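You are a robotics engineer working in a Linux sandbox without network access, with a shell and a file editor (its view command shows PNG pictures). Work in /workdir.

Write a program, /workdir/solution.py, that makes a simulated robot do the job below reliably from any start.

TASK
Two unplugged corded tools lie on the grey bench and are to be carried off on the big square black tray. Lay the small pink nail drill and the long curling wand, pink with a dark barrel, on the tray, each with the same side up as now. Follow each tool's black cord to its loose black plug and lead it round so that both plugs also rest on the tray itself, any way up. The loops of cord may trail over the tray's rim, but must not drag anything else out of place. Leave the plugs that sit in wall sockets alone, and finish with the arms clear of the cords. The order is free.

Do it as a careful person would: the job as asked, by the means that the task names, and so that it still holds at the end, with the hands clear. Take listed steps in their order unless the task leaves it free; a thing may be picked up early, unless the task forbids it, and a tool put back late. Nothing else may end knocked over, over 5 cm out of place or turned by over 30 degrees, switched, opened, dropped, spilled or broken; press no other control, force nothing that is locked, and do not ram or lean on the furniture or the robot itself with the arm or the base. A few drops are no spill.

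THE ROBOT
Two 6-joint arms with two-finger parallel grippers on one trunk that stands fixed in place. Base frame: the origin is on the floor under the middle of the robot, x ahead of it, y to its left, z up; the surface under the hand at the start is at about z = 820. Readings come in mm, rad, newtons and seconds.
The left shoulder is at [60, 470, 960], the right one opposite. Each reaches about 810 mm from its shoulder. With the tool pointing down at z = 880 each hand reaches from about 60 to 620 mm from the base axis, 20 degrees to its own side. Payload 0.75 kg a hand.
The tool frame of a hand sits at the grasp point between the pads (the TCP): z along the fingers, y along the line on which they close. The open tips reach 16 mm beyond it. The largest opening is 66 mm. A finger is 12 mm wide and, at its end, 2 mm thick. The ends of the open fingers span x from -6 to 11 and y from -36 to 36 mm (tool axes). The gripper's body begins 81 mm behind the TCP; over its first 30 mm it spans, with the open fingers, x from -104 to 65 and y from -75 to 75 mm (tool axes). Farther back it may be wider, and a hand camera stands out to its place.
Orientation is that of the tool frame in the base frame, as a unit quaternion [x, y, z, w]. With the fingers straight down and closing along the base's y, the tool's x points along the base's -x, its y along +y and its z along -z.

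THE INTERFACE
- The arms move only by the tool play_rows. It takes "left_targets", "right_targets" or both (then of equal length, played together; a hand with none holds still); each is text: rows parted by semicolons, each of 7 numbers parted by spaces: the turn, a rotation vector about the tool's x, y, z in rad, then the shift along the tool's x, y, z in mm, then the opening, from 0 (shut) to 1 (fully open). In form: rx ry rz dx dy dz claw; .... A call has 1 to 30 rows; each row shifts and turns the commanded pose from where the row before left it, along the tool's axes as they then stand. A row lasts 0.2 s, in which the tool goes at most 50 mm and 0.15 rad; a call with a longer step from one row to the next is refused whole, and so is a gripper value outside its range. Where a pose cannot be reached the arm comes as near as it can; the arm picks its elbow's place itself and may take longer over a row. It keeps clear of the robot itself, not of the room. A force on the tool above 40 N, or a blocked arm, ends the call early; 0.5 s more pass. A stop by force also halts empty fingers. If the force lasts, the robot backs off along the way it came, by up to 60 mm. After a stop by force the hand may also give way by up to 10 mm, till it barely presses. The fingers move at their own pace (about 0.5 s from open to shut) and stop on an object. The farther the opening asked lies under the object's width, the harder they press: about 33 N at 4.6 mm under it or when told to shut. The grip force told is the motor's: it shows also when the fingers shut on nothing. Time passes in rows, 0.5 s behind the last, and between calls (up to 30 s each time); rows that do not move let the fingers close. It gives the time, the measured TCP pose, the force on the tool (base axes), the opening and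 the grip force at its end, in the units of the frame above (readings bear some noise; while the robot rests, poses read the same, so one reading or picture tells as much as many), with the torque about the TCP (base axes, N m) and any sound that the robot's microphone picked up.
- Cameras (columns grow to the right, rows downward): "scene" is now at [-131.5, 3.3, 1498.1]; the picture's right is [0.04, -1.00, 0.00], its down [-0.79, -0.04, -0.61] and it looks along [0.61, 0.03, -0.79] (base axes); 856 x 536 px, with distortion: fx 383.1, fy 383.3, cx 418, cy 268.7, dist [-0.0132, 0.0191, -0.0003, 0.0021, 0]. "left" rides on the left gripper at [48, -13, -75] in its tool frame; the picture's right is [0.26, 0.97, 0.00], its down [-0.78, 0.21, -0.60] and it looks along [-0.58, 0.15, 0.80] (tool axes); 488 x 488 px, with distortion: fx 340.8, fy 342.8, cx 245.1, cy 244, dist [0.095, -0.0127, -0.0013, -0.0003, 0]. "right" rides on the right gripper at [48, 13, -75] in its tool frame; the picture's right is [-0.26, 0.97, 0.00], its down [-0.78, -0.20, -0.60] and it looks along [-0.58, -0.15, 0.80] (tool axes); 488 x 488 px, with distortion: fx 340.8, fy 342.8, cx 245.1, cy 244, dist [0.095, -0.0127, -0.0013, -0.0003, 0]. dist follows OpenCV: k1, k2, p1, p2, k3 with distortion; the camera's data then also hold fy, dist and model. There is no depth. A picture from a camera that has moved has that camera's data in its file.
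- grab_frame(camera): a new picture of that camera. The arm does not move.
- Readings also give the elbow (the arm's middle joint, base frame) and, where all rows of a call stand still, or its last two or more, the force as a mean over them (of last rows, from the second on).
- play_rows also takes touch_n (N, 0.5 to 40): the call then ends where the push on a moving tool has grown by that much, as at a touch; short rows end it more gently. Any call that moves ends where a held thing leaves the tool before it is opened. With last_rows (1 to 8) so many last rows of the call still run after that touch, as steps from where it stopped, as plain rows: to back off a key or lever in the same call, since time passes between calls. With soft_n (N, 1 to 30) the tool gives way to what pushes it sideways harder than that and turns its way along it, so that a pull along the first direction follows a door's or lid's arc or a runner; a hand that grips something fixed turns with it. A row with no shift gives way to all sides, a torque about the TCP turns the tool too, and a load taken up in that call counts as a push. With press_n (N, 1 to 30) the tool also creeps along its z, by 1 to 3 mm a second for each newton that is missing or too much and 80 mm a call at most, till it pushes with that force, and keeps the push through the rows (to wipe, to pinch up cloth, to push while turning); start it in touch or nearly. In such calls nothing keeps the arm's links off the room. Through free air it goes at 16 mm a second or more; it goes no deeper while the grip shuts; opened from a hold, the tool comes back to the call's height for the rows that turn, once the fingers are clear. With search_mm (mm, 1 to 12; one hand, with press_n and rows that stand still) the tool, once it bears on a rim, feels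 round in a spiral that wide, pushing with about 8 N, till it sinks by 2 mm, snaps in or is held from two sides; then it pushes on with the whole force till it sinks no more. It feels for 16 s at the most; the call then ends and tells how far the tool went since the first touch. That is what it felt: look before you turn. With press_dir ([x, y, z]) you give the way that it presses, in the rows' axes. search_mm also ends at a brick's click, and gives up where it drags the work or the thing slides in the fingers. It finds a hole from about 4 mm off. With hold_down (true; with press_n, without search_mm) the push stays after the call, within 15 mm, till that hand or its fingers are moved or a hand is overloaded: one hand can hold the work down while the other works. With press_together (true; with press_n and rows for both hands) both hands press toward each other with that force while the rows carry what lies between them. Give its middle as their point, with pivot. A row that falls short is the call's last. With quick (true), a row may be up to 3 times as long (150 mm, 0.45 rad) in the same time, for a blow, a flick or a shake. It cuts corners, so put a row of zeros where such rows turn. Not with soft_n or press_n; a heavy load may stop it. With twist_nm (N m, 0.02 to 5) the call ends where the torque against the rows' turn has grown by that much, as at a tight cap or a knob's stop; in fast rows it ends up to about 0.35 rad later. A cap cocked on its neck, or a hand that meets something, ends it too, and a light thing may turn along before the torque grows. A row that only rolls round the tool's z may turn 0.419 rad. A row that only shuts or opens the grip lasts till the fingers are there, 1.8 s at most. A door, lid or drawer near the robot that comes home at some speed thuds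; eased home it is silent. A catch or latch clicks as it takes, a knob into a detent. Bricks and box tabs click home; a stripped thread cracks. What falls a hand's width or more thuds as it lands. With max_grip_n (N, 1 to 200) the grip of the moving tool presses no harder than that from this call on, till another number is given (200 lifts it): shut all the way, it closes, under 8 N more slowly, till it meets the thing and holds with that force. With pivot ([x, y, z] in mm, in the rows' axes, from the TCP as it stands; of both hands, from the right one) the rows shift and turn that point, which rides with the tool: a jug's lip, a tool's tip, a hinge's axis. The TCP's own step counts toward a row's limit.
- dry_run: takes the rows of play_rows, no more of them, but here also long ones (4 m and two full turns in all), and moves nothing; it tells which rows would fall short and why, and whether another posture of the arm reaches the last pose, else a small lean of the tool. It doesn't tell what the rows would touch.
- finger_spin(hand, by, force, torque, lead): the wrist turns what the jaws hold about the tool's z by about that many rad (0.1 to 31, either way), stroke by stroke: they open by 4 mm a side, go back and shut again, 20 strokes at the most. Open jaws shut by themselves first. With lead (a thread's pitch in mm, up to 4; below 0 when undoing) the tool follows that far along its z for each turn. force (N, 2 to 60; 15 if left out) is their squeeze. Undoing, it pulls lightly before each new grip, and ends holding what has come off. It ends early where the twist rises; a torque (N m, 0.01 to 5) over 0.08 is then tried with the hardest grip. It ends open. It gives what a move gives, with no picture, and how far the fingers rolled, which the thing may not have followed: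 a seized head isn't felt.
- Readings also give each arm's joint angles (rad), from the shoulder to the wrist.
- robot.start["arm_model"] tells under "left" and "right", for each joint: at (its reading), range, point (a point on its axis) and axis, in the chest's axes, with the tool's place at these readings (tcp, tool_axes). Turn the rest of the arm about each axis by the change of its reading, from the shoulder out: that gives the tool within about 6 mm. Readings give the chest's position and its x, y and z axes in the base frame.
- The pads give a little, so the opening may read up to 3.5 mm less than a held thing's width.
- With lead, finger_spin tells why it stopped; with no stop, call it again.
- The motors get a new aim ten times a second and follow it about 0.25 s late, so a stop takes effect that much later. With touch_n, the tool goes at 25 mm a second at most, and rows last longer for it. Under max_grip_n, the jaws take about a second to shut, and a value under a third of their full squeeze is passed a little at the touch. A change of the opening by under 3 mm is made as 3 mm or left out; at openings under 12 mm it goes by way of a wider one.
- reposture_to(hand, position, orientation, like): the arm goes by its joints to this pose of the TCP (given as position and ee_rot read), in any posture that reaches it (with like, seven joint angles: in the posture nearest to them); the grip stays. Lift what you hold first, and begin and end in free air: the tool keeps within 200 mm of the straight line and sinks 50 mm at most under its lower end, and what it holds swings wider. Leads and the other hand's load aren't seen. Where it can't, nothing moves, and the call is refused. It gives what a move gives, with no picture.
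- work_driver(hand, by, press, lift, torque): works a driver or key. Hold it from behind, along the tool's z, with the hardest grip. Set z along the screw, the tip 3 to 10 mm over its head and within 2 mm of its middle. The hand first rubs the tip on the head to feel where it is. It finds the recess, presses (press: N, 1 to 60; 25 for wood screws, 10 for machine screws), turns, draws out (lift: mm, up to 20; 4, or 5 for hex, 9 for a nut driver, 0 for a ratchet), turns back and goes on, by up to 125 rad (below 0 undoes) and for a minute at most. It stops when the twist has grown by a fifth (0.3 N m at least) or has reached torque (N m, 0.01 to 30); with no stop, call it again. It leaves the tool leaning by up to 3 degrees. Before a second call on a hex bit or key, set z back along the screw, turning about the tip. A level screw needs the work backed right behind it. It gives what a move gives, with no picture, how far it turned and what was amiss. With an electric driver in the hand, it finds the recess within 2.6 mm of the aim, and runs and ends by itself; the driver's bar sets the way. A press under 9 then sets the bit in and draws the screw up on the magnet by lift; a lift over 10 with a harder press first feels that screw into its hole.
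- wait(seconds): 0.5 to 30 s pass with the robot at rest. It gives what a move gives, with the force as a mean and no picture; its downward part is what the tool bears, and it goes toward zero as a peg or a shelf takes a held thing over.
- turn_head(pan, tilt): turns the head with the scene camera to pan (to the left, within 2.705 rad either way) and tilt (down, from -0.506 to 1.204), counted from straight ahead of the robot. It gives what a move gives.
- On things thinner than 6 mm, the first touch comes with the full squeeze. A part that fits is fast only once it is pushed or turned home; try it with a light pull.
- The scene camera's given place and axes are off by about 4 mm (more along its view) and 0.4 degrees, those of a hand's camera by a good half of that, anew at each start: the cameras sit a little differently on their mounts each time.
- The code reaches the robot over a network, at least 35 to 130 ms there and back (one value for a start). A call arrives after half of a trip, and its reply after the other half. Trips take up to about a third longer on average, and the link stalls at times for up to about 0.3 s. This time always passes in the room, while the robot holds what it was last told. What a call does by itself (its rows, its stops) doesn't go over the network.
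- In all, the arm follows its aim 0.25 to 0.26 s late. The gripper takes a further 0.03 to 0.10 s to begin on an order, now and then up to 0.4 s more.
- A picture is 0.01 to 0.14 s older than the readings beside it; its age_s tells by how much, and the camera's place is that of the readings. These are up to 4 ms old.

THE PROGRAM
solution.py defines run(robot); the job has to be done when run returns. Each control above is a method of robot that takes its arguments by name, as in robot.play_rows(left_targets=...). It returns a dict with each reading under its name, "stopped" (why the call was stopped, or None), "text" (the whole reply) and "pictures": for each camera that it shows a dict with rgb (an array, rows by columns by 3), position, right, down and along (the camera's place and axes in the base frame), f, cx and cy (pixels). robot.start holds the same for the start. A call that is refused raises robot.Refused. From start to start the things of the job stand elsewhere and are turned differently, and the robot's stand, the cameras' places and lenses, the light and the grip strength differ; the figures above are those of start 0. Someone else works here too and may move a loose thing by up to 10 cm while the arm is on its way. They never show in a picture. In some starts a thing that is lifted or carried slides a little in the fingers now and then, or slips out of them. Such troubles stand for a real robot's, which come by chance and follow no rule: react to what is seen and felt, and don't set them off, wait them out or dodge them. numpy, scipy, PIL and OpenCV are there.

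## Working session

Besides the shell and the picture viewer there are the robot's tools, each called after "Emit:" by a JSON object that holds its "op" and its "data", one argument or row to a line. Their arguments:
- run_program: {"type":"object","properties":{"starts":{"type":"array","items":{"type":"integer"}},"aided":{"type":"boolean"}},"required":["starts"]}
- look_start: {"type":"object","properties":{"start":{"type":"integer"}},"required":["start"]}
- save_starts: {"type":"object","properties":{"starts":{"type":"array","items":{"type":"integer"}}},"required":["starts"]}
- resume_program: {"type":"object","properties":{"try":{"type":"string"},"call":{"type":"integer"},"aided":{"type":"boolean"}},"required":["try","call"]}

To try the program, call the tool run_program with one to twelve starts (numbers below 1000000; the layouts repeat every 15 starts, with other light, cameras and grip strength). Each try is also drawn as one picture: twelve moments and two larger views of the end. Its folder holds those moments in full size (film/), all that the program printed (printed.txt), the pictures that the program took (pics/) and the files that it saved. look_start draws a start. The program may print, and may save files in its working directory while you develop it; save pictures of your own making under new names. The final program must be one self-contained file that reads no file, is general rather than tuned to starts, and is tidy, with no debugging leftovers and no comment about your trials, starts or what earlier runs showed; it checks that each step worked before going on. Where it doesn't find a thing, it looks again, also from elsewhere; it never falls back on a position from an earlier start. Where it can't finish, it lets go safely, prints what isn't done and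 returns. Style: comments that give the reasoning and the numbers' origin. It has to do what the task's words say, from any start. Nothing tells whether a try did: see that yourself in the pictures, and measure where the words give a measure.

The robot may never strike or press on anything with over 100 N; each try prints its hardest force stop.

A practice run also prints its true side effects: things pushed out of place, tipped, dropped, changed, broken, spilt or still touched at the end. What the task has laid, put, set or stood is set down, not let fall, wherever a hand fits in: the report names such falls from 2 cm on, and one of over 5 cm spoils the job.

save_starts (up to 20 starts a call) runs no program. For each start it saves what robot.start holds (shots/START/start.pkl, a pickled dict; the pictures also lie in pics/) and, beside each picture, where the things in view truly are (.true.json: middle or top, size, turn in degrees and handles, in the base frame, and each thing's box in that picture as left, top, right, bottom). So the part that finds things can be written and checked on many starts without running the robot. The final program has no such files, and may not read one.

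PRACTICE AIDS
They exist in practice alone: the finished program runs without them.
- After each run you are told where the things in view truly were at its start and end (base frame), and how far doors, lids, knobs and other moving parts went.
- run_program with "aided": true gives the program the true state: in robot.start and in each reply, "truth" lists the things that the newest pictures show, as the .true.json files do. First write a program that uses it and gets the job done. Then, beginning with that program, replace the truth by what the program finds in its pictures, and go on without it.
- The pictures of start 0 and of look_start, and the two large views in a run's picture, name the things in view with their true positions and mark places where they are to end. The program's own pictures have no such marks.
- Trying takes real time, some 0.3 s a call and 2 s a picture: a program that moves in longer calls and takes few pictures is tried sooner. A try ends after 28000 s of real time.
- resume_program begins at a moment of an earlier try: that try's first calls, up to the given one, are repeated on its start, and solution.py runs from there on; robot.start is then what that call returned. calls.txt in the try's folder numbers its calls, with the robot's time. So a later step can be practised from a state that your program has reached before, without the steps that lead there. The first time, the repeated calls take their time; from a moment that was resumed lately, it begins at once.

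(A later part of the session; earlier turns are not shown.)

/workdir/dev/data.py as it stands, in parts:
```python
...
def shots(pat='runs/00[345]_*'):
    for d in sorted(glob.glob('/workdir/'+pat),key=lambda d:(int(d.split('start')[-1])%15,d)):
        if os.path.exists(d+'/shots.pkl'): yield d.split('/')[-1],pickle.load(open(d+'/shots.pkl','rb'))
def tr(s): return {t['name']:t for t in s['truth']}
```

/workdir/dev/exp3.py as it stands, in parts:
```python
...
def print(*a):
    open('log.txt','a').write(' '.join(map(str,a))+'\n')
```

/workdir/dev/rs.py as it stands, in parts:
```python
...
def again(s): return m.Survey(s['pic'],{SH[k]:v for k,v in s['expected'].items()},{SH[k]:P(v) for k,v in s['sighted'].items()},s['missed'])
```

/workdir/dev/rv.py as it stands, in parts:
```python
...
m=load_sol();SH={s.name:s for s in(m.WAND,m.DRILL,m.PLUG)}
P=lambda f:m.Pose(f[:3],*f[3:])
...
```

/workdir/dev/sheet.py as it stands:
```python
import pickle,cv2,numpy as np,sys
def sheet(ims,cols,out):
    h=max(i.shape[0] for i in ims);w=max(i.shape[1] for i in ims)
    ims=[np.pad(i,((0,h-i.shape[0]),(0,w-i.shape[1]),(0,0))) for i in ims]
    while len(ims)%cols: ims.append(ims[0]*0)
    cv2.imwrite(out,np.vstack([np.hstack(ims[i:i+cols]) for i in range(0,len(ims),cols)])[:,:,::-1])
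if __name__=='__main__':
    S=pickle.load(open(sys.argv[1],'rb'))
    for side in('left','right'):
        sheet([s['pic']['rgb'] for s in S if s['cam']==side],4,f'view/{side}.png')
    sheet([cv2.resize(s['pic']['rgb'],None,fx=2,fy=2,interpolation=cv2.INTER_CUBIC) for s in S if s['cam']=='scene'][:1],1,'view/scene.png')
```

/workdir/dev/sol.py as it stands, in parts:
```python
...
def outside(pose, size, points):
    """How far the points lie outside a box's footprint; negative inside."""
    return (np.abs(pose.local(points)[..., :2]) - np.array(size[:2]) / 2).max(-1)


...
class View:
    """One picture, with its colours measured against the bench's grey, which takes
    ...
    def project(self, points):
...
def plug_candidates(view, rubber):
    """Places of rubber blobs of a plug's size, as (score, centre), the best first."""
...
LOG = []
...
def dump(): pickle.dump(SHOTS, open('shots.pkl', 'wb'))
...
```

View /workdir/view/a.png

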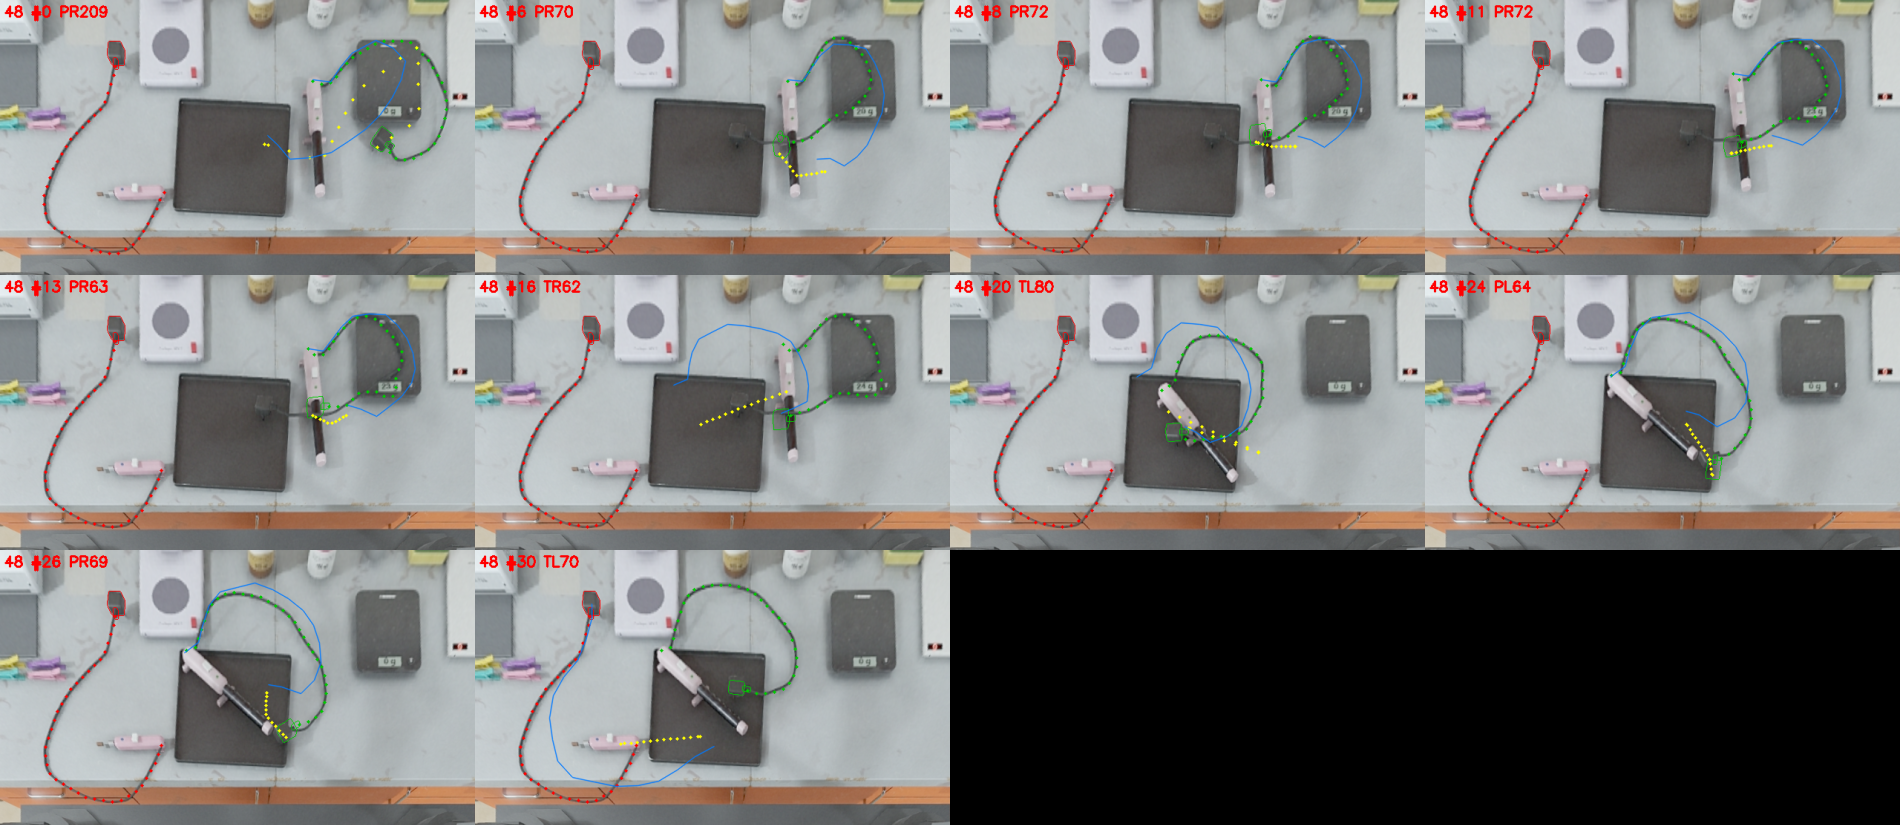

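```bash
cd /workdir/dev && cat parts/20_view.py parts/30_find.py parts/40_cords.py
```

```text
# ---------------------------------------------------------------- pictures

CELL = 2.0      # of the bench map: a little under one pixel of the head camera
MAP_X = np.arange(40.0, 920.0, CELL)
MAP_Y = np.arange(-800.0, 800.0, CELL)
GRID = np.stack(np.meshgrid(MAP_X, MAP_Y, [0.0], indexing="ij"), -1)[:, :, 0]


def cell_of(points):
    i = np.clip(((points[..., 0] - MAP_X[0]) / CELL + 0.5).astype(int), 0, len(MAP_X) - 1)
    j = np.clip(((points[..., 1] - MAP_Y[0]) / CELL + 0.5).astype(int), 0, len(MAP_Y) - 1)
    return i, j


def marked(points):
    mask = np.zeros(GRID.shape[:2], bool)
    mask[cell_of(points)] = True
    return mask


def blur(image, sigma):
    return cv2.GaussianBlur(image.astype(np.float32), (0, 0), sigma)


def distance_to(mask):
    """For each map cell, the distance in mm to the nearest cell of the mask."""
    return cv2.distanceTransform((~mask).astype(np.uint8), cv2.DIST_L2, 5).clip(0, 1e4) * CELL


def grown(mask, radius):
    return distance_to(mask) <= radius


def opened(mask, radius):
    """The parts of a map mask into which a disc of this radius fits."""
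    return grown(distance_to(~mask) > radius, radius)


class View:
    """One picture, with its colours measured against the bench's grey, which takes
    out the light and the camera's colour cast."""

    def __init__(self, picture, bench_points, grey=None):
        self.lens = picture
        self.eye = np.array(picture["position"], float)
        self.axes = np.stack([picture["right"], picture["down"], picture["along"]], 1)
        rgb = picture["rgb"].astype(np.float32)
        self.shape = rgb.shape[:2]
        self.grey = self.bench_grey(rgb, bench_points, grey)
        rgb /= self.grey
        self.light = rgb.mean(2)
        self.red = blur(rgb[..., 0] - rgb[..., 1], 0.7)
        self.blue = blur(rgb[..., 2] - rgb[..., 1], 0.7)
        # Against the bench's 1.0, black plastic reads 0.2 to 0.45 and shadows from 0.55.
        self.dark = ramp(self.light, 0.6, 0.43)
        # Red over green is 0.15 on the wand, 0.28 on the drill and under 0.07 on stains.
        # Orange and brown lack blue; purple has too much of it.
        self.pink = (ramp(self.red, 0.05, 0.11) * ramp(self.light, 0.45, 0.7)
                     * ramp(self.blue, -0.09, -0.04) * ramp(self.blue - 0.5 * self.red, 0.05, 0.0))
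        # Yellow, teal and purple, which neither a tool nor the bench has.
        self.gaudy = ramp(np.maximum(np.abs(self.blue), -self.red), 0.15, 0.25)

    def bench_grey(self, rgb, points, known):
        """The median colour at places of bare bench; the known one if too few are in view."""
        u, v = np.round(self.project(points)).astype(int).T
        seen = (u >= 0) & (v >= 0) & (u < self.shape[1]) & (v < self.shape[0])
        colours = rgb[v[seen], u[seen]]
        if known is None and len(colours) < 200:
            colours = rgb.reshape(-1, 3)
        level = np.percentile(colours[:, 1], 80) if known is None else known[1]
        colours = colours[colours[:, 1] > 0.6 * level]
        if len(colours) < 200 and known is not None:
            return known
        green = np.median(colours[:, 1])
        return (green * np.median(colours / colours[:, 1:2], 0)).astype(np.float32)

    def project(self, points):
        q = (points - self.eye) @ self.axes
        depth = np.maximum(q[..., 2], 5.0)
        x, y = q[..., 0] / depth, q[..., 1] / depth
        k1, k2, p1, p2, k3 = self.lens.get("dist", np.zeros(5))
        r2 = np.minimum(x * x + y * y, 3.0)     # the lens model holds only inside the picture
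        gain = 1 + r2 * (k1 + r2 * (k2 + r2 * k3))
        u = x * gain + 2 * p1 * x * y + p2 * (r2 + 2 * x * x)
        v = y * gain + 2 * p2 * x * y + p1 * (r2 + 2 * y * y)
        return np.stack([self.lens["f"] * u + self.lens["cx"],
                         self.lens.get("fy", self.lens["f"]) * v + self.lens["cy"]], -1)

    def steepness(self):
        """For each pixel, the sine of the angle at which it looks down."""
        v, u = np.indices(self.shape)
        rays = np.dstack([u - self.lens["cx"], v - self.lens["cy"], np.full(self.shape, self.lens["f"])])
        return -unit(rays) @ self.axes[2]

    def at_height(self, points, z):
        """The points moved along their lines of sight to the height z."""
        ray = points - self.eye
        return self.eye + ray * ((z - self.eye[2]) / ray[..., 2])[..., None]

    def sample(self, image, points):
        """The image's values at a two-dimensional array of points."""
        return cv2.remap(image.astype(np.float32), self.project(points).astype(np.float32), None,
                         cv2.INTER_LINEAR)

    def from_above(self, image, z):
        """The image as a bench map, true for what lies at the height z."""
        return self.sample(image, GRID + z * UP)

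    def cover(self, parts):
        """(window, share of each of its pixels) that these convex parts cover."""
        hulls = [cv2.convexHull(self.project(p).clip(-2e3, 3e3).astype(np.float32))[:, 0]
                 for p in parts]
        corners, limit = np.vstack(hulls), np.array(self.shape[::-1])
        low = np.clip(np.floor(corners.min(0)) - 1, 0, limit - 1).astype(int)
        high = np.clip(np.ceil(corners.max(0)) + 2, low + 1, limit).astype(int)
        width, height = high - low
        fine = 6 if width * height < 4000 else 3
        canvas = np.zeros((height * fine, width * fine), np.uint8)
        for hull in hulls:
            fixed_point = (((hull - low + 0.5) * fine - 0.5) * 16).astype(np.int32)
            cv2.fillConvexPoly(canvas, fixed_point, 255, shift=4)
        share = cv2.resize(canvas, (width, height), interpolation=cv2.INTER_AREA) / np.float32(255)
        return (slice(low[1], high[1]), slice(low[0], high[0])), share

    def mask(self, parts):
        image = np.zeros(self.shape, np.float32)
        window, share = self.cover(parts)
        image[window] = share
        return image

    def overlap(self, vote, parts):
        """The sum of the pixels' votes, for or against, inside the parts' silhouette."""
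        window, share = self.cover(parts)
        return float((vote[window] * share).sum())
# ---------------------------------------------------------------- finding the tray and the tools

def find_front_edge(view):
    """The x of the bench's front edge: where, coming from the robot, grey takes over."""
    plain = (view.light > 0.72) & (np.abs(view.red) < 0.1) & (np.abs(view.blue) < 0.1)
    share = view.from_above(plain, BENCH_Z)[:, np.abs(MAP_Y) < 450].mean(1)
    return MAP_X[np.argmax(ndimage.median_filter(share, 9) > 0.4)] + 3.0


def find_box(view, image, size, unknown):
    """The pose of a low box of this size, or None: a rectangle in which `image` is high
    just inside the border and low just outside. `unknown` pixels vote neither way."""
    seen = view.from_above(image * (1 - unknown) + 0.3 * unknown, BENCH_Z + 0.6 * size[2])[::2, ::2]
    span = np.arange(-240.0, 241.0, 2 * CELL)
    offsets = np.stack(np.meshgrid(span, span, [0.0], indexing="ij"), -1)[:, :, 0]
    best = (0.0, 0.0, 0.0, 0.0)
    limit = 45 if size[0] == size[1] else 90
    for yaw in np.radians(np.arange(-limit, limit, 4.5)):
        reach = outside(Pose((0, 0, 0), yaw), size, offsets)
        inner, outer = (reach > -22) & (reach < -4), (reach > 4) & (reach < 22)
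        score = cv2.filter2D(seen, -1, inner / inner.sum() - outer / outer.sum())
        score[:, np.abs(MAP_Y[::2]) > 640] = 0      # the parked hands
        i, j = np.unravel_index(score.argmax(), score.shape)
        best = max(best, (score[i, j], MAP_X[2 * i], MAP_Y[2 * j], yaw))
    if best[0] < 0.52:      # a corner of any larger thing makes under 0.5
        return None
    return fit_box(view, (2 * image - 1) * (1 - unknown), size, Pose((best[1], best[2], BENCH_Z), best[3]), 3)


def fit_box(view, vote, size, start, step):
    """Fit a low box's silhouette. Where the votes leave it open, it stays at `start`."""
    corners = standing_box(size)

    def pose_of(p):
        return Pose(start.position + (p[0], p[1], 0), start.yaw + p[2] / TRAY_HALF)

    return pose_of(climb(lambda p: view.overlap(vote, [pose_of(p).place(corners)]) - 5 * length(p),
                         np.zeros(3), [step] * 3)[1])


def tool_likeness(view, shape, pink, centres, yaw):
    """How well a tool with this heading matches at each centre; about 1 for the tool."""
    def mean(image, xs, ys, z=0.0):
        offsets = np.array([(x, y, z) for x in xs for y in ys], float) @ turn_z(yaw).T
        return view.sample(image, centres[:, None] + offsets).mean(1)

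    half = shape.size[0] / 2
    spine = np.linspace(8 - half, half - 8, 9)
    score = (mean(pink, spine, (-8, 0, 8)) - 0.5 * mean(pink, spine, (-30, 30))
             - 0.3 * mean(pink, (-half - 14, half + 18), (-5, 5)))
    depth = mean(view.red, spine, (-4, 4))
    if shape is WAND:
        return (score + 0.5 * (mean(view.dark, range(100, 200, 20), (-5, 5)) - 1)
                + 0.4 * (mean(pink, (218, 224), (-4, 4)) - 0.6) - 4 * np.maximum(depth - 0.16, 0))
    brown_bit = ramp(mean(view.red - view.blue, (101, 106, 111), (0,)), 0.06, 0.2)
    gaudy = mean(view.gaudy, np.linspace(-100, 100, 11), (-40, -20, 0, 20, 40))  # the hair clips
    return score + 0.25 * brown_bit - 4 * np.maximum(0.17 - depth, 0) - 1.5 * gaudy


def fit_tool(view, shape, vote, start, free_height):
    """Fit the silhouette of a tool's pink parts. Returns the pose and the share of
    the silhouette that is pink."""
    parts = [shape.body, WAND_TIP] if shape is WAND else [shape.body]
    area = view.mask([start.place(p) for p in parts]).sum()
    bright = ramp(view.light, 0.55, 0.75) * (vote < 0)      # where the barrel can't be

    def pose_of(p):
        moved = start.place((p[0], p[1], 0.0))
        return Pose(view.at_height(moved, moved[2] + p[2]), start.yaw + p[3])

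    def score(p):
        # The height is known to some 6 mm; the silhouette's size may correct that.
        doubt = 0.01 * area * (p[2] / 6) ** 2
        if shape is WAND:
            doubt += 0.6 * view.overlap(bright, [pose_of(p).place(WAND_BARREL)])
        return view.overlap(vote, [pose_of(p).place(part) for part in parts]) - doubt

    pose = pose_of(climb(score, np.zeros(4), (6, 4, 4 * free_height, 0.04))[1])
    placed = [pose.place(part) for part in parts]
    seen = max(view.overlap(vote != 0, placed), 0.4 * area, 1.0)
    return pose, view.overlap(vote > 0, placed) / seen


def find_tool(view, shape, tray, pink):
    """A tool's pose from the head camera, or None."""
    z = BENCH_Z + shape.rest
    core = blur(view.from_above(pink, z), 2.5) > 0.3
    core[(MAP_X < 150) | (MAP_X > 820)] = False
    centres = GRID[::2, ::2][core[::2, ::2]] + z * UP
    if not len(centres):
        return None
    yaws = np.radians(np.arange(-180, 180, 3))
    scores = np.array([tool_likeness(view, shape, pink, centres, yaw) for yaw in yaws])
    k, n = np.unravel_index(scores.argmax(), scores.shape)
    if scores[k, n] < 0.5:
        return None
    centre = centres[n]
    if np.abs(tray.local(centre)[:2]).max() < TRAY_HALF:
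        centre = view.at_height(centre, TRAY_FLOOR + shape.rest)
    return fit_tool(view, shape, 2 * pink - 0.9, Pose(centre, yaws[k]), False)[0]
# ---------------------------------------------------------------- finding the plugs and the cords

TRACE_Z = BENCH_Z + 8.0     # between a cord that lies flat and one that crosses a rim
TRACE_CELL = 2 * CELL
TRACE_STEP = 6              # cells; with 32 headings each step ends on its own cell
TRACE_HEADINGS = np.arange(32) * np.pi / 16
TRACE_MOVES = np.round(TRACE_STEP * along(TRACE_HEADINGS)[:, :2]).astype(int)


def tray_floor(view, tray):
    """The pixels that show the inside of the tray."""
    half = TRAY_INNER - 3
    square = [(x, y, 0.0) for x in (-half, half) for y in (-half, half)]
    floor, rim = (view.mask([tray.place(square) + (z - BENCH_Z) * UP]) for z in (TRAY_FLOOR, TRAY_RIM))
    return floor * rim > 0.5


def rubber_image(view, tray, span, big):
    """How much each pixel looks like cord or plug, and the brightness of what lies
    behind things narrower than `span` pixels. `big` masks the large dark things.

    On the bench, rubber is darker than its background. On the tray it is lighter by
    some 0.1 and lacks the tray's brown tinge of 0.04.
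    """
    smooth = blur(view.light, 1.0)
    disc = cv2.getStructuringElement(cv2.MORPH_ELLIPSE, (span, span))
    behind = cv2.morphologyEx(np.maximum(smooth, 0.9 * big), cv2.MORPH_CLOSE, disc)
    gloss = 0.2 * ramp(view.steepness(), 0.72, 0.85)    # seen from above, it mirrors the lamps
    rubber = ramp(view.light / np.maximum(behind, 0.05), 0.85, 0.7) * ramp(view.light - gloss, 0.64, 0.44)
    rubber = rubber * (1 - 0.7 * big)
    behind = np.where(big > 0.5, 0.4, behind)
    floor = tray_floor(view, tray)
    bare = floor & (smooth < 0.6)
    if bare.sum() > 200:
        bare &= smooth < np.percentile(smooth[bare], 70)
        weight = np.maximum(blur(bare, span / 2), 1e-6)
        light, red = (blur(image * bare, span / 2) / weight for image in (view.light, view.red))
        contrast = np.maximum(view.light - light, 0) / 0.1 + (red - view.red) / 0.04
        rubber[floor] = (ramp(contrast, 0.3, 1.0) * ramp(view.light, 1.05, 0.9))[floor]
    return rubber * ramp(np.maximum(np.abs(view.red), np.abs(view.blue)), 0.13, 0.07), behind


def plug_candidates(view, rubber):
    """Places of rubber blobs of a plug's size, as (score, centre), the best first."""
    z = BENCH_Z + PLUG.rest
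    span = np.arange(-46.0, 47.0, CELL)
    radius = np.hypot(*np.meshgrid(span, span))
    core, ring = radius < 17, (radius > 34) & (radius < 44)
    score = cv2.filter2D(view.from_above(rubber, z), -1, core / core.sum() - 0.6 * ring / ring.sum())
    score[(MAP_X < 170) | (MAP_X > 780)] = 0     # the wall sockets lie beyond
    score[:, np.abs(MAP_Y) > 700] = 0            # and so do the parked hands
    peaks = (score == ndimage.maximum_filter(score, 21)) & (score > 0.45)
    order = np.argsort(-score[peaks])[:8]
    return list(zip(score[peaks][order], GRID[peaks][order] + z * UP))


def step_costs(view, rubber, behind, tray, hidden, front_edge):
    """What it costs a traced cord to pass each cell with each heading: 0 along a
    visible line of rubber, 1 over bare bench, about half where a cord could be unseen."""
    floor = tray_floor(view, tray)
    # A cord dims the bench by over 0.45 in log brightness, a dark thing by about 0.12.
    expected = 0.12 + 0.33 * ramp(behind, 0.45, 0.85)
    ink = view.from_above(-np.log(np.maximum(view.light, 0.05)), TRACE_Z)
    on_tray = view.from_above(rubber * floor, TRACE_Z)
    expected = np.maximum(view.from_above(expected, TRACE_Z), 0.12)
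    reach = np.abs(tray.local(GRID)[..., :2]).max(-1)
    expected[reach < TRAY_HALF + 3] = 1e3       # the rim would pass for a cord
    blank = 0.55 + 0.45 * ramp(view.from_above(behind, TRACE_Z), 0.5, 0.7)
    blank[reach < TRAY_INNER - 12] = 0.8
    blank[hidden] = blank[MAP_X < front_edge] = 0.45
    cells = np.stack(np.meshgrid(np.arange(len(MAP_Y)), np.arange(len(MAP_X))), -1)[::2, ::2]

    def shifted(image, offset):
        return cv2.remap(image, (cells + offset[1::-1] / CELL).astype(np.float32), None,
                         cv2.INTER_LINEAR, borderMode=cv2.BORDER_REPLICATE)

    span = np.arange(-14.0, 15.0, CELL)
    offsets = np.stack(np.meshgrid(span, span, [0.0], indexing="ij"), -1)[:, :, 0]
    costs = []
    for angle, move in zip(TRACE_HEADINGS, TRACE_MOVES):
        local = offsets @ turn_z(angle)
        kernel = np.exp(-(local[..., 1] / 2.0) ** 2) * (np.abs(local[..., 0]) < 11)
        middle, side = np.r_[-move, 0] * TRACE_CELL / 2, along(angle + np.pi / 2)
        line = 0.0
        for image, full in ((ink, shifted(expected, middle)), (on_tray, 0.5)):
            image = cv2.filter2D(image, -1, kernel / kernel.sum())
            for off in (-1.5, 1.5):
                left, mid, right = (shifted(image, middle + (off + d) * side) for d in (-8, 0, 8))
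                line = np.maximum(line, ramp((mid - np.maximum(left, right)) / full, 0.15, 1.0))
        if abs(np.cos(angle)) < 0.5:            # the edge itself would pass for a cord
            line[MAP_X[::2] < front_edge + 4] *= 0.25
        costs.append(shifted(blur(blank, 3), middle) * (1 - line))
    return np.array(costs, np.float32)


class Trace:
    """The cheapest lines of a cord's length from one point to everywhere, by dynamic
    programming over place and heading. The fixed length forbids short cuts where a
    cord crosses itself or is hidden. Costs are counted in hundredths, for speed."""

    BENDS = (2, 4, 8, 11, 14, 17)   # each further 11 degrees within one step
    KINK = 200                      # any turn at all: a raised loop seen edge-on
    NEVER = 20000

    def __init__(self, costs, start, cord_length, expected=None):
        """`expected` is a line near which the cord should run, step for step."""
        self.steps = cord_length / (TRACE_STEP * TRACE_CELL)
        self.places = GRID[::2, ::2] + TRACE_Z * UP
        costs = np.round(100 * costs).astype(np.int16)
        first = np.minimum(length(self.places - start) ** 2 / 2, self.NEVER).astype(np.int16)
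        self.totals = [np.repeat(first[None], 32, 0)]
        for n in range(int(self.steps) + 4):
            total = self.totals[-1][np.arange(-len(self.BENDS), 32 + len(self.BENDS)) % 32]
            for bend in self.BENDS:
                total = np.minimum(total[1:-1], np.minimum(total[:-2], total[2:]) + bend)
            total = np.minimum(total, total.min(0) + self.KINK)
            total[:, :TRACE_STEP] = total[:, :, :TRACE_STEP] = self.NEVER   # no way round the map
            total = costs + [np.roll(t, m, (0, 1)) for t, m in zip(total, TRACE_MOVES)]
            if expected is not None:
                near = resample(expected, int(self.steps) + 1)[min(n + 1, int(self.steps))]
                total += np.int16(25 * ramp(length(self.places - near), 35, 180))
            self.totals.append(total)

    def line_to(self, centre, yaw):
        """(cost, line) of the best cord that runs into a plug seen at this place, and
        with this heading if that is known."""
        offset = centre - self.places
        i, j = np.nonzero(length(offset) < 50)
        aim = wrap(TRACE_HEADINGS[:, None] - heading(offset[i, j]))
        ending = 1.5 * aim ** 2 + ((length(offset[i, j]) + PLUG.anchor[0]) / 10) ** 2
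        if yaw is not None:
            ending += 20 * wrap(heading(offset[i, j]) - yaw) ** 2
        options = np.array([total[:, i, j] / 100 + ending + 0.08 * (n - self.steps) ** 2
                            for n, total in enumerate(self.totals)])
        steps, k, m = np.unravel_index(options.argmin(), options.shape)
        turns = np.abs((np.arange(32) + 16) % 32 - 16)
        bends = np.r_[0, np.cumsum(self.BENDS), [self.KINK] * 16][turns]
        cells = [np.array([i[m], j[m]])]
        for total in self.totals[:steps][::-1]:
            cells.append((cells[-1] - TRACE_MOVES[k]) % total.shape[1:])
            k = np.argmin(total[:, cells[-1][0], cells[-1][1]] + np.roll(bends, k))
        return options.min(), self.places[tuple(np.array(cells[::-1]).T)]


def fit_plug(view, vote, start, yaws, doubt):
    """Fit a plug's silhouette near a pose, from each of these headings. The cord may
    have rolled it. `doubt` is the cost of 1 rad of roll or 10 mm of height, as a share
    of the silhouette. Returns the pose and the share of the silhouette that is rubber."""
    area = view.mask(parts_of(PLUG, start)).sum()

    def score(p):
        penalty = doubt * area * (p[4] ** 2 + ((p[2] - start.position[2]) / 10) ** 2)
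        pose = Pose(view.at_height(np.r_[p[:2], start.position[2]], p[2]), p[3], p[4])
        return view.overlap(vote, parts_of(PLUG, pose)) - penalty

    _, p = max((climb(score, (*start.position, yaw, start.roll), (4, 4, 3, 0.2, 0.3)) for yaw in yaws),
               key=lambda fit: fit[0])
    pose = Pose(view.at_height(np.r_[p[:2], start.position[2]], p[2]), p[3], p[4])
    seen = max(view.overlap(vote != 0, parts_of(PLUG, pose)), 0.4 * area, 1.0)
    return pose, view.overlap(vote > 0, parts_of(PLUG, pose)) / seen
```

```bash
cd /workdir/dev && cat parts/50_survey.py parts/55_close.py; cat rs.py rv.py data.py
```

```text
# ---------------------------------------------------------------- the survey

class NotFound(Exception):
    pass


class Survey:
    """All that one picture of the head camera shows.

    What the robot has done and seen since the last one helps to settle doubts, as where
    the two cords run together: `expected` holds, for each tool, points of its cord up to
    the plug's middle; `sighted` the pose of its plug, if a hand camera has seen that;
    `missed` places where a hand camera has found nothing.
    """

    def __init__(self, picture, expected=(), sighted=(), missed=()):
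        middle = (GRID[..., 0] > 260) & (GRID[..., 0] < 700) & (np.abs(GRID[..., 1]) < 540)
        self.view = view = View(picture, GRID[middle][::13] + BENCH_Z * UP)
        self.find_boxes()
        self.tools, pink = {}, view.pink
        covered = np.zeros(view.shape, np.float32)
        for shape in (WAND, DRILL):
            self.tools[shape] = pose = find_tool(view, shape, self.tray, pink * (1 - covered))
            if pose is None:
                raise NotFound("the " + shape.name)
            covered = np.maximum(covered, cv2.dilate(view.mask(parts_of(shape, pose)), np.ones((3, 3))))
        # 1/11 rad is twice a plug's width, as the head sees it.
        rubber, behind = rubber_image(view, self.tray, int(picture["f"] / 11) | 1, self.big)
        self.rubber, self.covered = rubber * (1 - covered), covered
        hidden = view.from_above(np.max([covered, view.gaudy, pink], 0), TRACE_Z) > 0.4
        costs = step_costs(view, self.rubber, behind, self.tray, hidden, self.front_edge)
        self.follow_cords(costs, expected, sighted, missed)

    def find_boxes(self):
        view = self.view
        self.front_edge = find_front_edge(view)
        # The robot's own dark base shows in front of the bench.
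        big = view.mask([rounded_box((0, -700, BENCH_Z), (self.front_edge - 2, 700, BENCH_Z + 2), 1)])
        self.tray = find_box(view, view.dark, TRAY_SIZE, np.maximum(big, view.pink))
        if self.tray is None:
            raise NotFound("the tray")
        big = np.maximum(big, view.mask([self.tray.place(standing_box(TRAY_SIZE))]))
        lilac = ramp(blur(view.blue + view.red, 1), 0.02, 0.06) * ramp(view.blue, 0.0, 0.025)
        self.mixer = find_box(view, lilac, MIXER_SIZE, big)
        self.scale = find_box(view, view.dark, SCALE_SIZE, big)
        if self.scale is not None:
            big = np.maximum(big, view.mask([self.scale.place(standing_box(SCALE_SIZE))]))
        self.big = ramp(blur(big, 0.7), 0.1, 0.6)

    def follow_cords(self, costs, expected, sighted, missed):
        """Trace each tool's cord to each blob that could be a plug, and keep the best pair."""
        view = self.view
        blobs = [(score - 0.3 * any(length(centre - place) < 25 for place in missed), centre)
                 for score, centre in plug_candidates(view, self.rubber)]
        options = []
        for shape, pose in self.tools.items():
            hint, ends = None, [(score, centre, None) for score, centre in blobs]
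            if shape in expected:
                hint = view.at_height(expected[shape], TRACE_Z)
                ends = [(score - 0.3 * ramp(length(centre - expected[shape][-1]), 20, 140), centre, None)
                        for score, centre in blobs]
            if shape in sighted:
                ends = [(1.0, sighted[shape].position, sighted[shape].yaw)]
            trace = Trace(costs, view.at_height(pose.place(shape.anchor), TRACE_Z), CORD_LENGTH[shape], hint)
            options.append([])
            for score, centre, yaw in ends:
                cost, line = trace.line_to(view.at_height(centre, TRACE_Z), yaw)
                options[-1].append((cost - 20 * score, centre, line))
        pairs = [(a, b) for a in options[0] for b in options[1] if length(a[1] - b[1]) > 30]
        if not pairs:
            raise NotFound("a plug")
        note("pairs", [(round(float(a[0] + b[0]), 1), a[1][:2].round().tolist(), b[1][:2].round().tolist()) for a, b in sorted(pairs, key=lambda p: p[0][0] + p[1][0])[:3]])  #DEV
        self.plugs, self.lines = {}, {}
        vote = (2 * self.rubber - 1) * (1 - self.covered) * np.maximum(1 - self.big, tray_floor(view, self.tray))
        for shape, (_, centre, line) in zip(self.tools, min(pairs, key=lambda pair: pair[0][0] + pair[1][0])):
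            if outside(self.tray, TRAY_SIZE, centre) < 0:
                centre = view.at_height(centre, TRAY_FLOOR + PLUG.rest)
            yaw = heading(view.at_height(centre, TRACE_Z) - line[-1])
            self.plugs[shape] = (sighted[shape] if shape in sighted else
                                 fit_plug(view, vote, Pose(centre, yaw), yaw + np.array([-0.3, 0.3]), 0.05)[0])
            self.lines[shape] = line

    def tray_in(self, picture):
        """The tray's pose in a later picture from the same head pose, with an arm in the way.
        The tray can't be where the bench shows, nor where another dark thing was before."""
        view = View(picture, self.bare_bench(), self.view.grey)
        before = view.mask([self.tray.place(standing_box(TRAY_SIZE))])
        possible = np.maximum(ramp(view.light, 0.8, 0.62), view.pink) * np.maximum(before, 1 - self.view.dark)
        return fit_box(view, 2 * possible - 1, TRAY_SIZE, self.tray, 8)

    def bare_bench(self):
        """Points of the bench's top with nothing on or near them."""
        view = self.view
        plain = (np.abs(blur(view.light, 1) - 1) < 0.2) & (np.maximum(view.pink, view.gaudy) < 0.3)
        bare = (distance_to(view.from_above(plain, BENCH_Z) < 0.5) > 16) & (GRID[..., 0] < 760)
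        return GRID[::3, ::3][bare[::3, ::3]] + BENCH_Z * UP

    def on_tray(self, shape):
        """Whether this tool, and whether its plug, lies inside the rim and on no other thing."""
        things = [(s, pose) for s in self.tools for s, pose in ((s, self.tools[s]), (PLUG, self.plugs[s]))]
        answers = []
        for kind, pose in ((shape, self.tools[shape]), (PLUG, self.plugs[shape])):
            discs = discs_at(kind, pose.position, pose.yaw)
            # Of two things that overlap, the smaller one counts as lying on top.
            under = [discs_at(s, p.position, p.yaw) for s, p in things
                     if p is not pose and s.size[0] >= kind.size[0]]
            answers.append(tray_margin(self.tray, kind, discs) > -6
                           and all(gaps(discs[:1] if kind is PLUG else discs, d).min() > -12 for d in under))
        return answers
# ---------------------------------------------------------------- close looks with a hand camera

def edge_images(view):
    """For 12 directions across an edge, how clear an edge each pixel has. A step of 15 %
    in brightness counts in full, so a plug on the tray counts as much as on the bench."""
    angles, images = np.arange(12) * np.pi / 12, 0.0
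    for channel in (np.log(view.light + 0.05), 2.0 * view.red / (blur(view.light, 1) + 0.1)):
        down, right = np.gradient(blur(channel, 1.3))
        across = np.abs([right * np.cos(a) + down * np.sin(a) for a in angles])
        images = np.maximum(images, np.tanh(np.maximum(across - np.roll(across, 6, 0) - 0.008, 0) / 0.035))
    return images


def outline_of(view, parts):
    """Pixels along the silhouette of two convex parts, and the direction across it at each."""
    hulls = [cv2.convexHull(view.project(part).astype(np.float32))[:, 0] for part in parts]
    pixels, directions = [], []
    for hull, other, count in zip(hulls, hulls[::-1], (61, 31)):
        ring = resample(np.vstack([hull, hull[:1]]), count)
        middles = (ring[1:] + ring[:-1]) / 2
        free = [cv2.pointPolygonTest(other, tuple(point), False) < 0 for point in middles]
        pixels.append(middles[free])
        directions.append(np.round(heading(np.diff(ring, axis=0))[free] * 12 / np.pi + 6).astype(int) % 12)
    return np.vstack(pixels), np.concatenate(directions)


def plug_close_up(view, expected, spread):
    """The plug's pose and a measure of the match (over 0.5 for a plug), from its outline.
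    `spread` is how far in mm it may lie from where it is expected."""
    edges = edge_images(view)
    not_rubber = blur(np.maximum(ramp(view.light, 0.6, 0.95), view.gaudy), 2)
    filling = 0.6 * PLUG.body[::13]
    pixel = length(expected.position - view.eye) / view.lens["f"]
    shifts = np.stack(np.meshgrid(*[np.arange(-2.5 * spread, 2.5 * spread, 2.0) / pixel] * 2), -1).reshape(-1, 2)

    def match(pose, images, shift):
        pixels, directions = outline_of(view, parts_of(PLUG, pose))
        limit = np.array(view.shape[::-1]) - 1
        (u, v), (a, b) = (np.clip(p + shift[:, None] + 0.5, 0, limit).astype(int).T
                          for p in (pixels, view.project(pose.place(filling))))
        doubt = (0.02 * (length(shift) * pixel / spread) ** 2 + 0.015 * pose.roll ** 2 + 0.03 * pose.dip ** 2
                 + 0.02 * ((pose.position[2] - expected.position[2]) / 8) ** 2
                 + 0.04 * min(abs(wrap(pose.yaw - expected.yaw)), 1.0))
        return images[directions[:, None], v, u].mean(0) - 0.3 * not_rubber[b, a].mean(0) - doubt

    coarse = np.array([blur(cv2.dilate(image, np.ones((5, 5))), 1.5) for image in edges])
    fine = np.array([blur(cv2.dilate(image, np.ones((3, 3))), 1.2) for image in edges])
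    starts = []
    for yaw in expected.yaw + np.radians(np.arange(0, 360, 15)):
        for tilt in ((0.0, 0.0), (-0.6, 0.0), (0.6, 0.0), (1.5, 0.0), (0.0, 0.8)):
            scores = match(Pose(expected.position, yaw, *tilt), coarse, shifts)
            moved = expected.position + view.axes[:, :2] @ shifts[scores.argmax()] * pixel
            starts.append((scores.max(), *view.at_height(moved, expected.position[2]), yaw, *tilt))

    def pose_of(p):
        return Pose(view.at_height(np.r_[p[:2], expected.position[2]], p[2]), *p[3:])

    def score(p):
        far = 0.02 * (length(p[:2] - expected.position[:2]) / spread) ** 2
        return match(pose_of(p), fine, np.zeros((1, 2)))[0] - far

    value, best = max((climb(score, start[1:], (2, 2, 5, 0.12, 0.25, 0.25), 3)
                       for start in sorted(starts)[-8:]), key=lambda fit: fit[0])
    return pose_of(best), value


def tool_close_up(view, shape, expected):
    """A tool's pose and the share of its silhouette that is pink. Dark pixels may be a
    finger or a cord in front of it, so they count little."""
    hue, lit = blur(view.red / (view.light + 0.1), 1.5), view.light > 0.5
    inside = lit & (view.mask([expected.place(shape.body)]) > 0.5)
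    if inside.sum() < 100:
        return expected, 0.0
    # The wand is so pale that the threshold has to come from the picture itself. The
    # bench beside it catches up to half of its hue.
    plain, full = np.percentile(hue[lit], 30).clip(-0.03, 0.02), np.percentile(hue[inside], 75)
    pink = ramp((hue - plain) / max(full - plain, 0.05), 0.42, 0.68)
    pink *= ramp(view.light, 0.36, 0.5) * (1 - view.gaudy)
    pink[ndimage.binary_fill_holes(pink > 0.9)] = 1     # the switch and the lamp
    return fit_tool(view, shape, (2 * pink - 0.9) * (1 - 0.6 * view.dark), expected, True)
# rebuild a Survey from a saved shot without tracing again
import os;os.environ['OMP_NUM_THREADS']=os.environ['OPENBLAS_NUM_THREADS']='1'
from data import *
from rv import m,SH,P
import cv2;cv2.setNumThreads(1)
np.set_printoptions(precision=2,suppress=True,linewidth=200)
def survey(s):
    o=m.Survey.__new__(m.Survey);G=m.GRID
    o.view=v=m.View(s['pic'],G[(G[...,0]>260)&(G[...,0]<700)&(abs(G[...,1])<540)][::13]+820*m.UP);o.find_boxes()
    o.tools={SH[k]:P(f) for k,f in s['tools'].items()};o.plugs={SH[k]:P(f) for k,f in s['plugs'].items()};o.lines={SH[k]:f for k,f in s['lines'].items()}
    o.covered=np.max([cv2.dilate(v.mask(m.parts_of(k,p)),np.ones((3,3))) for k,p in o.tools.items()],0)
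    return o
def again(s): return m.Survey(s['pic'],{SH[k]:v for k,v in s['expected'].items()},{SH[k]:P(v) for k,v in s['sighted'].items()},s['missed'])
# review of runs: one strip of surveys a run, with the planned path and the predicted cord
from data import *
import cv2,draw
from sheet import sheet
m=load_sol();SH={s.name:s for s in(m.WAND,m.DRILL,m.PLUG)}
P=lambda f:m.Pose(f[:3],*f[3:])
def panel(s,txt,f):
    v=m.View(s['pic'],np.zeros((1,3)),np.ones(3,'f4'));im=draw.top(m,v)
    for n,col in(('nail drill',(255,0,0)),('curling wand',(0,200,0))):
        draw.dots(m,v,im,s['lines'][n],col,1+(f<.8))
        for Q in m.parts_of(m.PLUG,P(s['plugs'][n])): draw.hull(m,v,im,Q,col)
    if 'move' in s:
        draw.dots(m,v,im,s['path']*(1,1,0)+(0,0,828),(255,255,0),2);draw.line(m,v,im,s['future'],(0,120,255),1)
        mv=s['move'];txt+=' %s%s%d'%('TP'[int(mv[0])],'RL'[int(mv[1]>0)],max(mv[-6:-3]))
    return draw.crop(im,txt,f)
if __name__=='__main__':
    cols=int(sys.argv[1]);ims=[]
    for pat in sys.argv[2:]:
        for d,S in shots('runs/'+pat):
            row=[panel(s,'%s #%d'%(d[9:],i),1900/cols/640) for i,s in enumerate(S) if s['tag']=='survey'][:int(os.environ.get('MAX',99))]
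            ims+=row+[row[0]*0]*(-len(row)%cols)
    sheet(ims,cols,'../view/a.png')
import pickle,glob,numpy as np,os,sys,types
def load_sol():
    src=''.join(open(f).read()+'\n\n' for f in sorted(glob.glob('/workdir/dev/parts/*.py')))
    open('/workdir/dev/sol.py','w').write(src.rstrip()+'\n')
    import sol; return sol
def shots(pat='runs/00[345]_*'):
    for d in sorted(glob.glob('/workdir/'+pat),key=lambda d:(int(d.split('start')[-1])%15,d)):
        if os.path.exists(d+'/shots.pkl'): yield d.split('/')[-1],pickle.load(open(d+'/shots.pkl','rb'))
def tr(s): return {t['name']:t for t in s['truth']}
```

```bash
cd /workdir/dev && grep -E "pairs|close|SURVEY" ../runs/012_start48/log.txt | cut -c1-220 | head -30; cat > t15.py <<'E'
from rs import *
from sheet import sheet
d,S=next(shots('runs/'+sys.argv[1]));ims=[]
for i in map(int,sys.argv[2:]):
    s=S[i];o=again(s);print(i,m.LOG[-1]);print([(round(float(a),2),b[:2].round().tolist()) for a,b in m.plug_candidates(o.view,o.rubber)])
    T=tr(s);print([(k,T[k]['centre']) for k in T if 'plug' in k])
    for im in (s['pic']['rgb'],np.dstack([o.rubber*255]*3).astype('u1')):
        ims.append(cv2.resize(im[150:400,330:700],None,fx=2.5,fy=2.5,interpolation=cv2.INTER_CUBIC))
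sheet(ims,2,'../view/a.png')
E
python t15.py 012_start48 6
```

```text
pairs [(-30.0, [458.0, -338.0], [688.0, 350.0]), (-22.7, [438.0, -140.0], [688.0, 350.0]), (-20.8, [458.0, -338.0], [320.0, 212.0])]
SURVEY 0 ('curl', 0, 0, 428) ('nail', 0, 0, 176)
close 3 plug [  4.8 -21.3 -10. ] 0.14 -0.15 match 0.85
close 4 plug [ 2.3  8.8 -5. ] 0.03 -0.19 match 0.88
pairs [(-22.5, [448.0, -138.0], [688.0, 350.0]), (-14.9, [306.0, -94.0], [688.0, 350.0]), (-6.5, [616.0, -700.0], [688.0, 350.0])]
SURVEY 6 ('curl', 0, 0, 476) ('nail', 0, 0, 180)
close 7 plug [33.2 -3.8 -3.8] -1.54 0.91 match 0.57
pairs [(-29.5, [477.0, -146.0], [688.0, 350.0]), (-11.4, [477.0, -146.0], [696.0, 572.0]), (-10.7, [477.0, -146.0], [320.0, 212.0])]
SURVEY 8 ('curl', 0, 0, 488) ('nail', 0, 0, 180)
close 9 plug [ -3.9 -23.8   1.2] 0.00 0.25 match 0.69
close 10 plug [-1.9  6.5 -6.2] -0.09 0.00 match 0.72
pairs [(-27.0, [448.0, -138.0], [688.0, 350.0]), (-13.4, [306.0, -94.0], [688.0, 350.0]), (-8.9, [448.0, -138.0], [696.0, 572.0])]
SURVEY 11 ('curl', 0, 0, 476) ('nail', 0, 0, 180)
close 12 plug [ 34.5 -20.3   5. ] -0.12 0.00 match 0.57
pairs [(-29.3, [480.0, -164.0], [688.0, 350.0]), (-11.0, [480.0, -164.0], [696.0, 572.0]), (-10.8, [480.0, -164.0], [320.0, 212.0])]
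SURVEY 13 ('curl', 0, 0, 504) ('nail', 0, 0, 180)
close 14 plug [ 3.7 -3.6  5. ] 0.00 0.00 match 0.74
close 15 plug [-2.6 -0.3  1.2] 0.00 0.00 match 0.58
pairs [(-25.7, [448.0, -134.0], [688.0, 350.0]), (-13.6, [306.0, -94.0], [688.0, 350.0]), (-7.9, [448.0, -134.0], [696.0, 572.0])]
SURVEY 16 ('curl', 0, 0, 480) ('nail', 0, 0, 180)
close 17 curling wand [22.6 -8.1 -4. ] 0.04 0.00 match 0.84
close 18 curling wand [-6.2  3.9 -5. ] 0.01 0.00 match 0.79
pairs [(-18.4, [410.0, 76.0], [688.0, 350.0]), (-15.7, [294.0, -104.0], [688.0, 350.0]), (-10.4, [774.0, -58.0], [688.0, 350.0])]
SURVEY 20 ('curl', 0, 1, 412) ('nail', 0, 0, 180)
close 21 curling wand [  6.2 -11.1   0. ] 0.01 0.00 match 0.97
close 22 curling wand [-1.4 -1.2  0.5] -0.01 0.00 match 0.81
pairs [(-17.9, [312.0, -98.0], [688.0, 350.0]), (-13.6, [774.0, -58.0], [688.0, 350.0]), (-9.1, [300.0, 144.0], [688.0, 350.0])]
SURVEY 24 ('curl', 1, 0, 364) ('nail', 0, 0, 180)
close 25 plug [30.9  4.3  5. ] -0.87 -0.06 match 0.74
pairs [(-32.8, [354.0, -92.0], [688.0, 350.0]), (-14.3, [354.0, -92.0], [696.0, 572.0]), (-13.0, [354.0, -92.0], [320.0, 212.0])]
6 pairs [(-22.5, [448.0, -138.0], [688.0, 350.0]), (-14.9, [306.0, -94.0], [688.0, 350.0]), (-6.5, [616.0, -700.0], [688.0, 350.0])]
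[(0.91, [688.0, 350.0]), (0.8, [448.0, -138.0]), (0.62, [320.0, 214.0]), (0.61, [300.0, 152.0]), (0.6, [306.0, -94.0]), (0.56, [774.0, -58.0]), (0.55, [696.0, 572.0]), (0.55, [616.0, -700.0])]
[('curling wand plug', [480.0, -38.0, 845.0]), ('nail drill plug', [695.0, 342.0, 841.0])]
```

View /workdir/view/a.png

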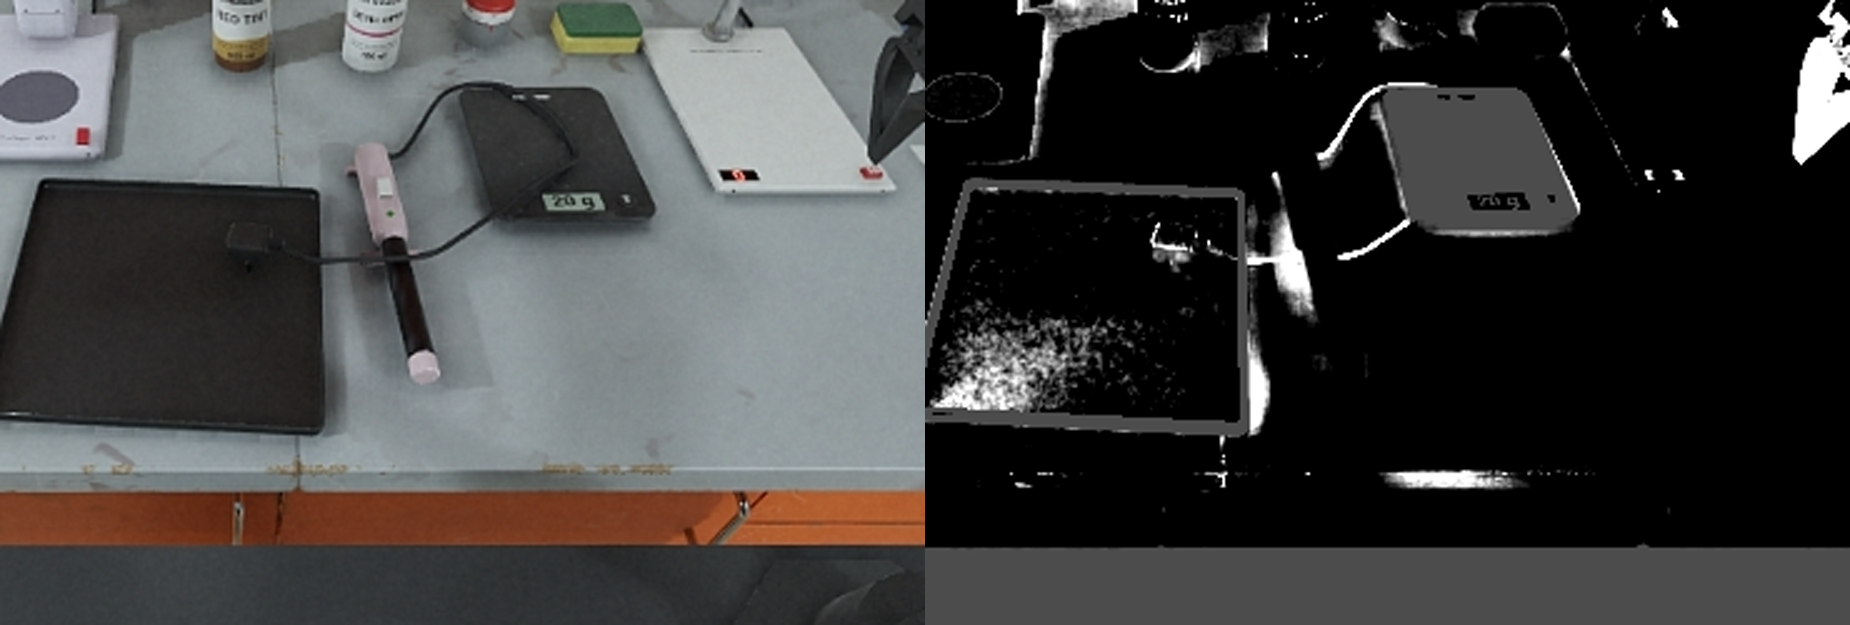

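```bash
cd /workdir/dev && ls ../shots | wc -l; ls ../runs | tr '\n' ' '; cat > t16.py <<'E'
from rs import *
from sheet import sheet
import pickle
D=[]
for d,S in shots('runs/0*'):
    for i,s in enumerate(S):
        if s['tag']=='survey' and s.get('truth') and 'tools' in s: D.append(dict(s,run=d,i=i))
pickle.dump(D,open('surveys2.pkl','wb'));print(len(D))
ims=[];seen={}
for s in D[::-1]:
    T=tr(s);v=m.View(s['pic'],np.zeros((1,3)),np.ones(3,'f4'))
    for k in T:
        if 'plug' in k and m.outside(P(s['tray']),m.TRAY_SIZE,np.array(T[k]['centre']))<-20 and (s['run'][4:],k) not in seen:
            seen[s['run'][4:],k]=1;u,w=v.project(np.array(T[k]['centre'])).astype(int)
            c=s['pic']['rgb'][w-26:w+26,u-26:u+26].astype('f4');c=np.clip(c/np.median(c)*110,0,255).astype('u1')
            c=cv2.resize(c,None,fx=3.4,fy=3.4,interpolation=cv2.INTER_CUBIC);cv2.putText(c,s['run'][9:],(2,14),0,.5,(255,255,0));ims.append(c)
sheet(ims,10,'../view/a.png')
E
python t16.py
```

```text
15
002_start0 003_start0 003_start9 004_start0 004_start12 004_start4 004_start8 005_start1 005_start10 005_start11 005_start13 005_start14 005_start19 005_start2 005_start3 005_start5 005_start6 005_start7 006_start9 007_start0 007_start1 007_start2 007_start3 007_start4 007_start5 007_start6 007_start7 008_start0 008_start1 008_start2 008_start3 008_start4 008_start5 008_start6 008_start7 009_start15 009_start16 009_start18 009_start23 009_start25 009_start26 009_start27 009_start28 009_start29 010_start33 010_start38 010_start42 010_start44 011_start33 012_start48 012_start49 012_start53 012_start59 326
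```

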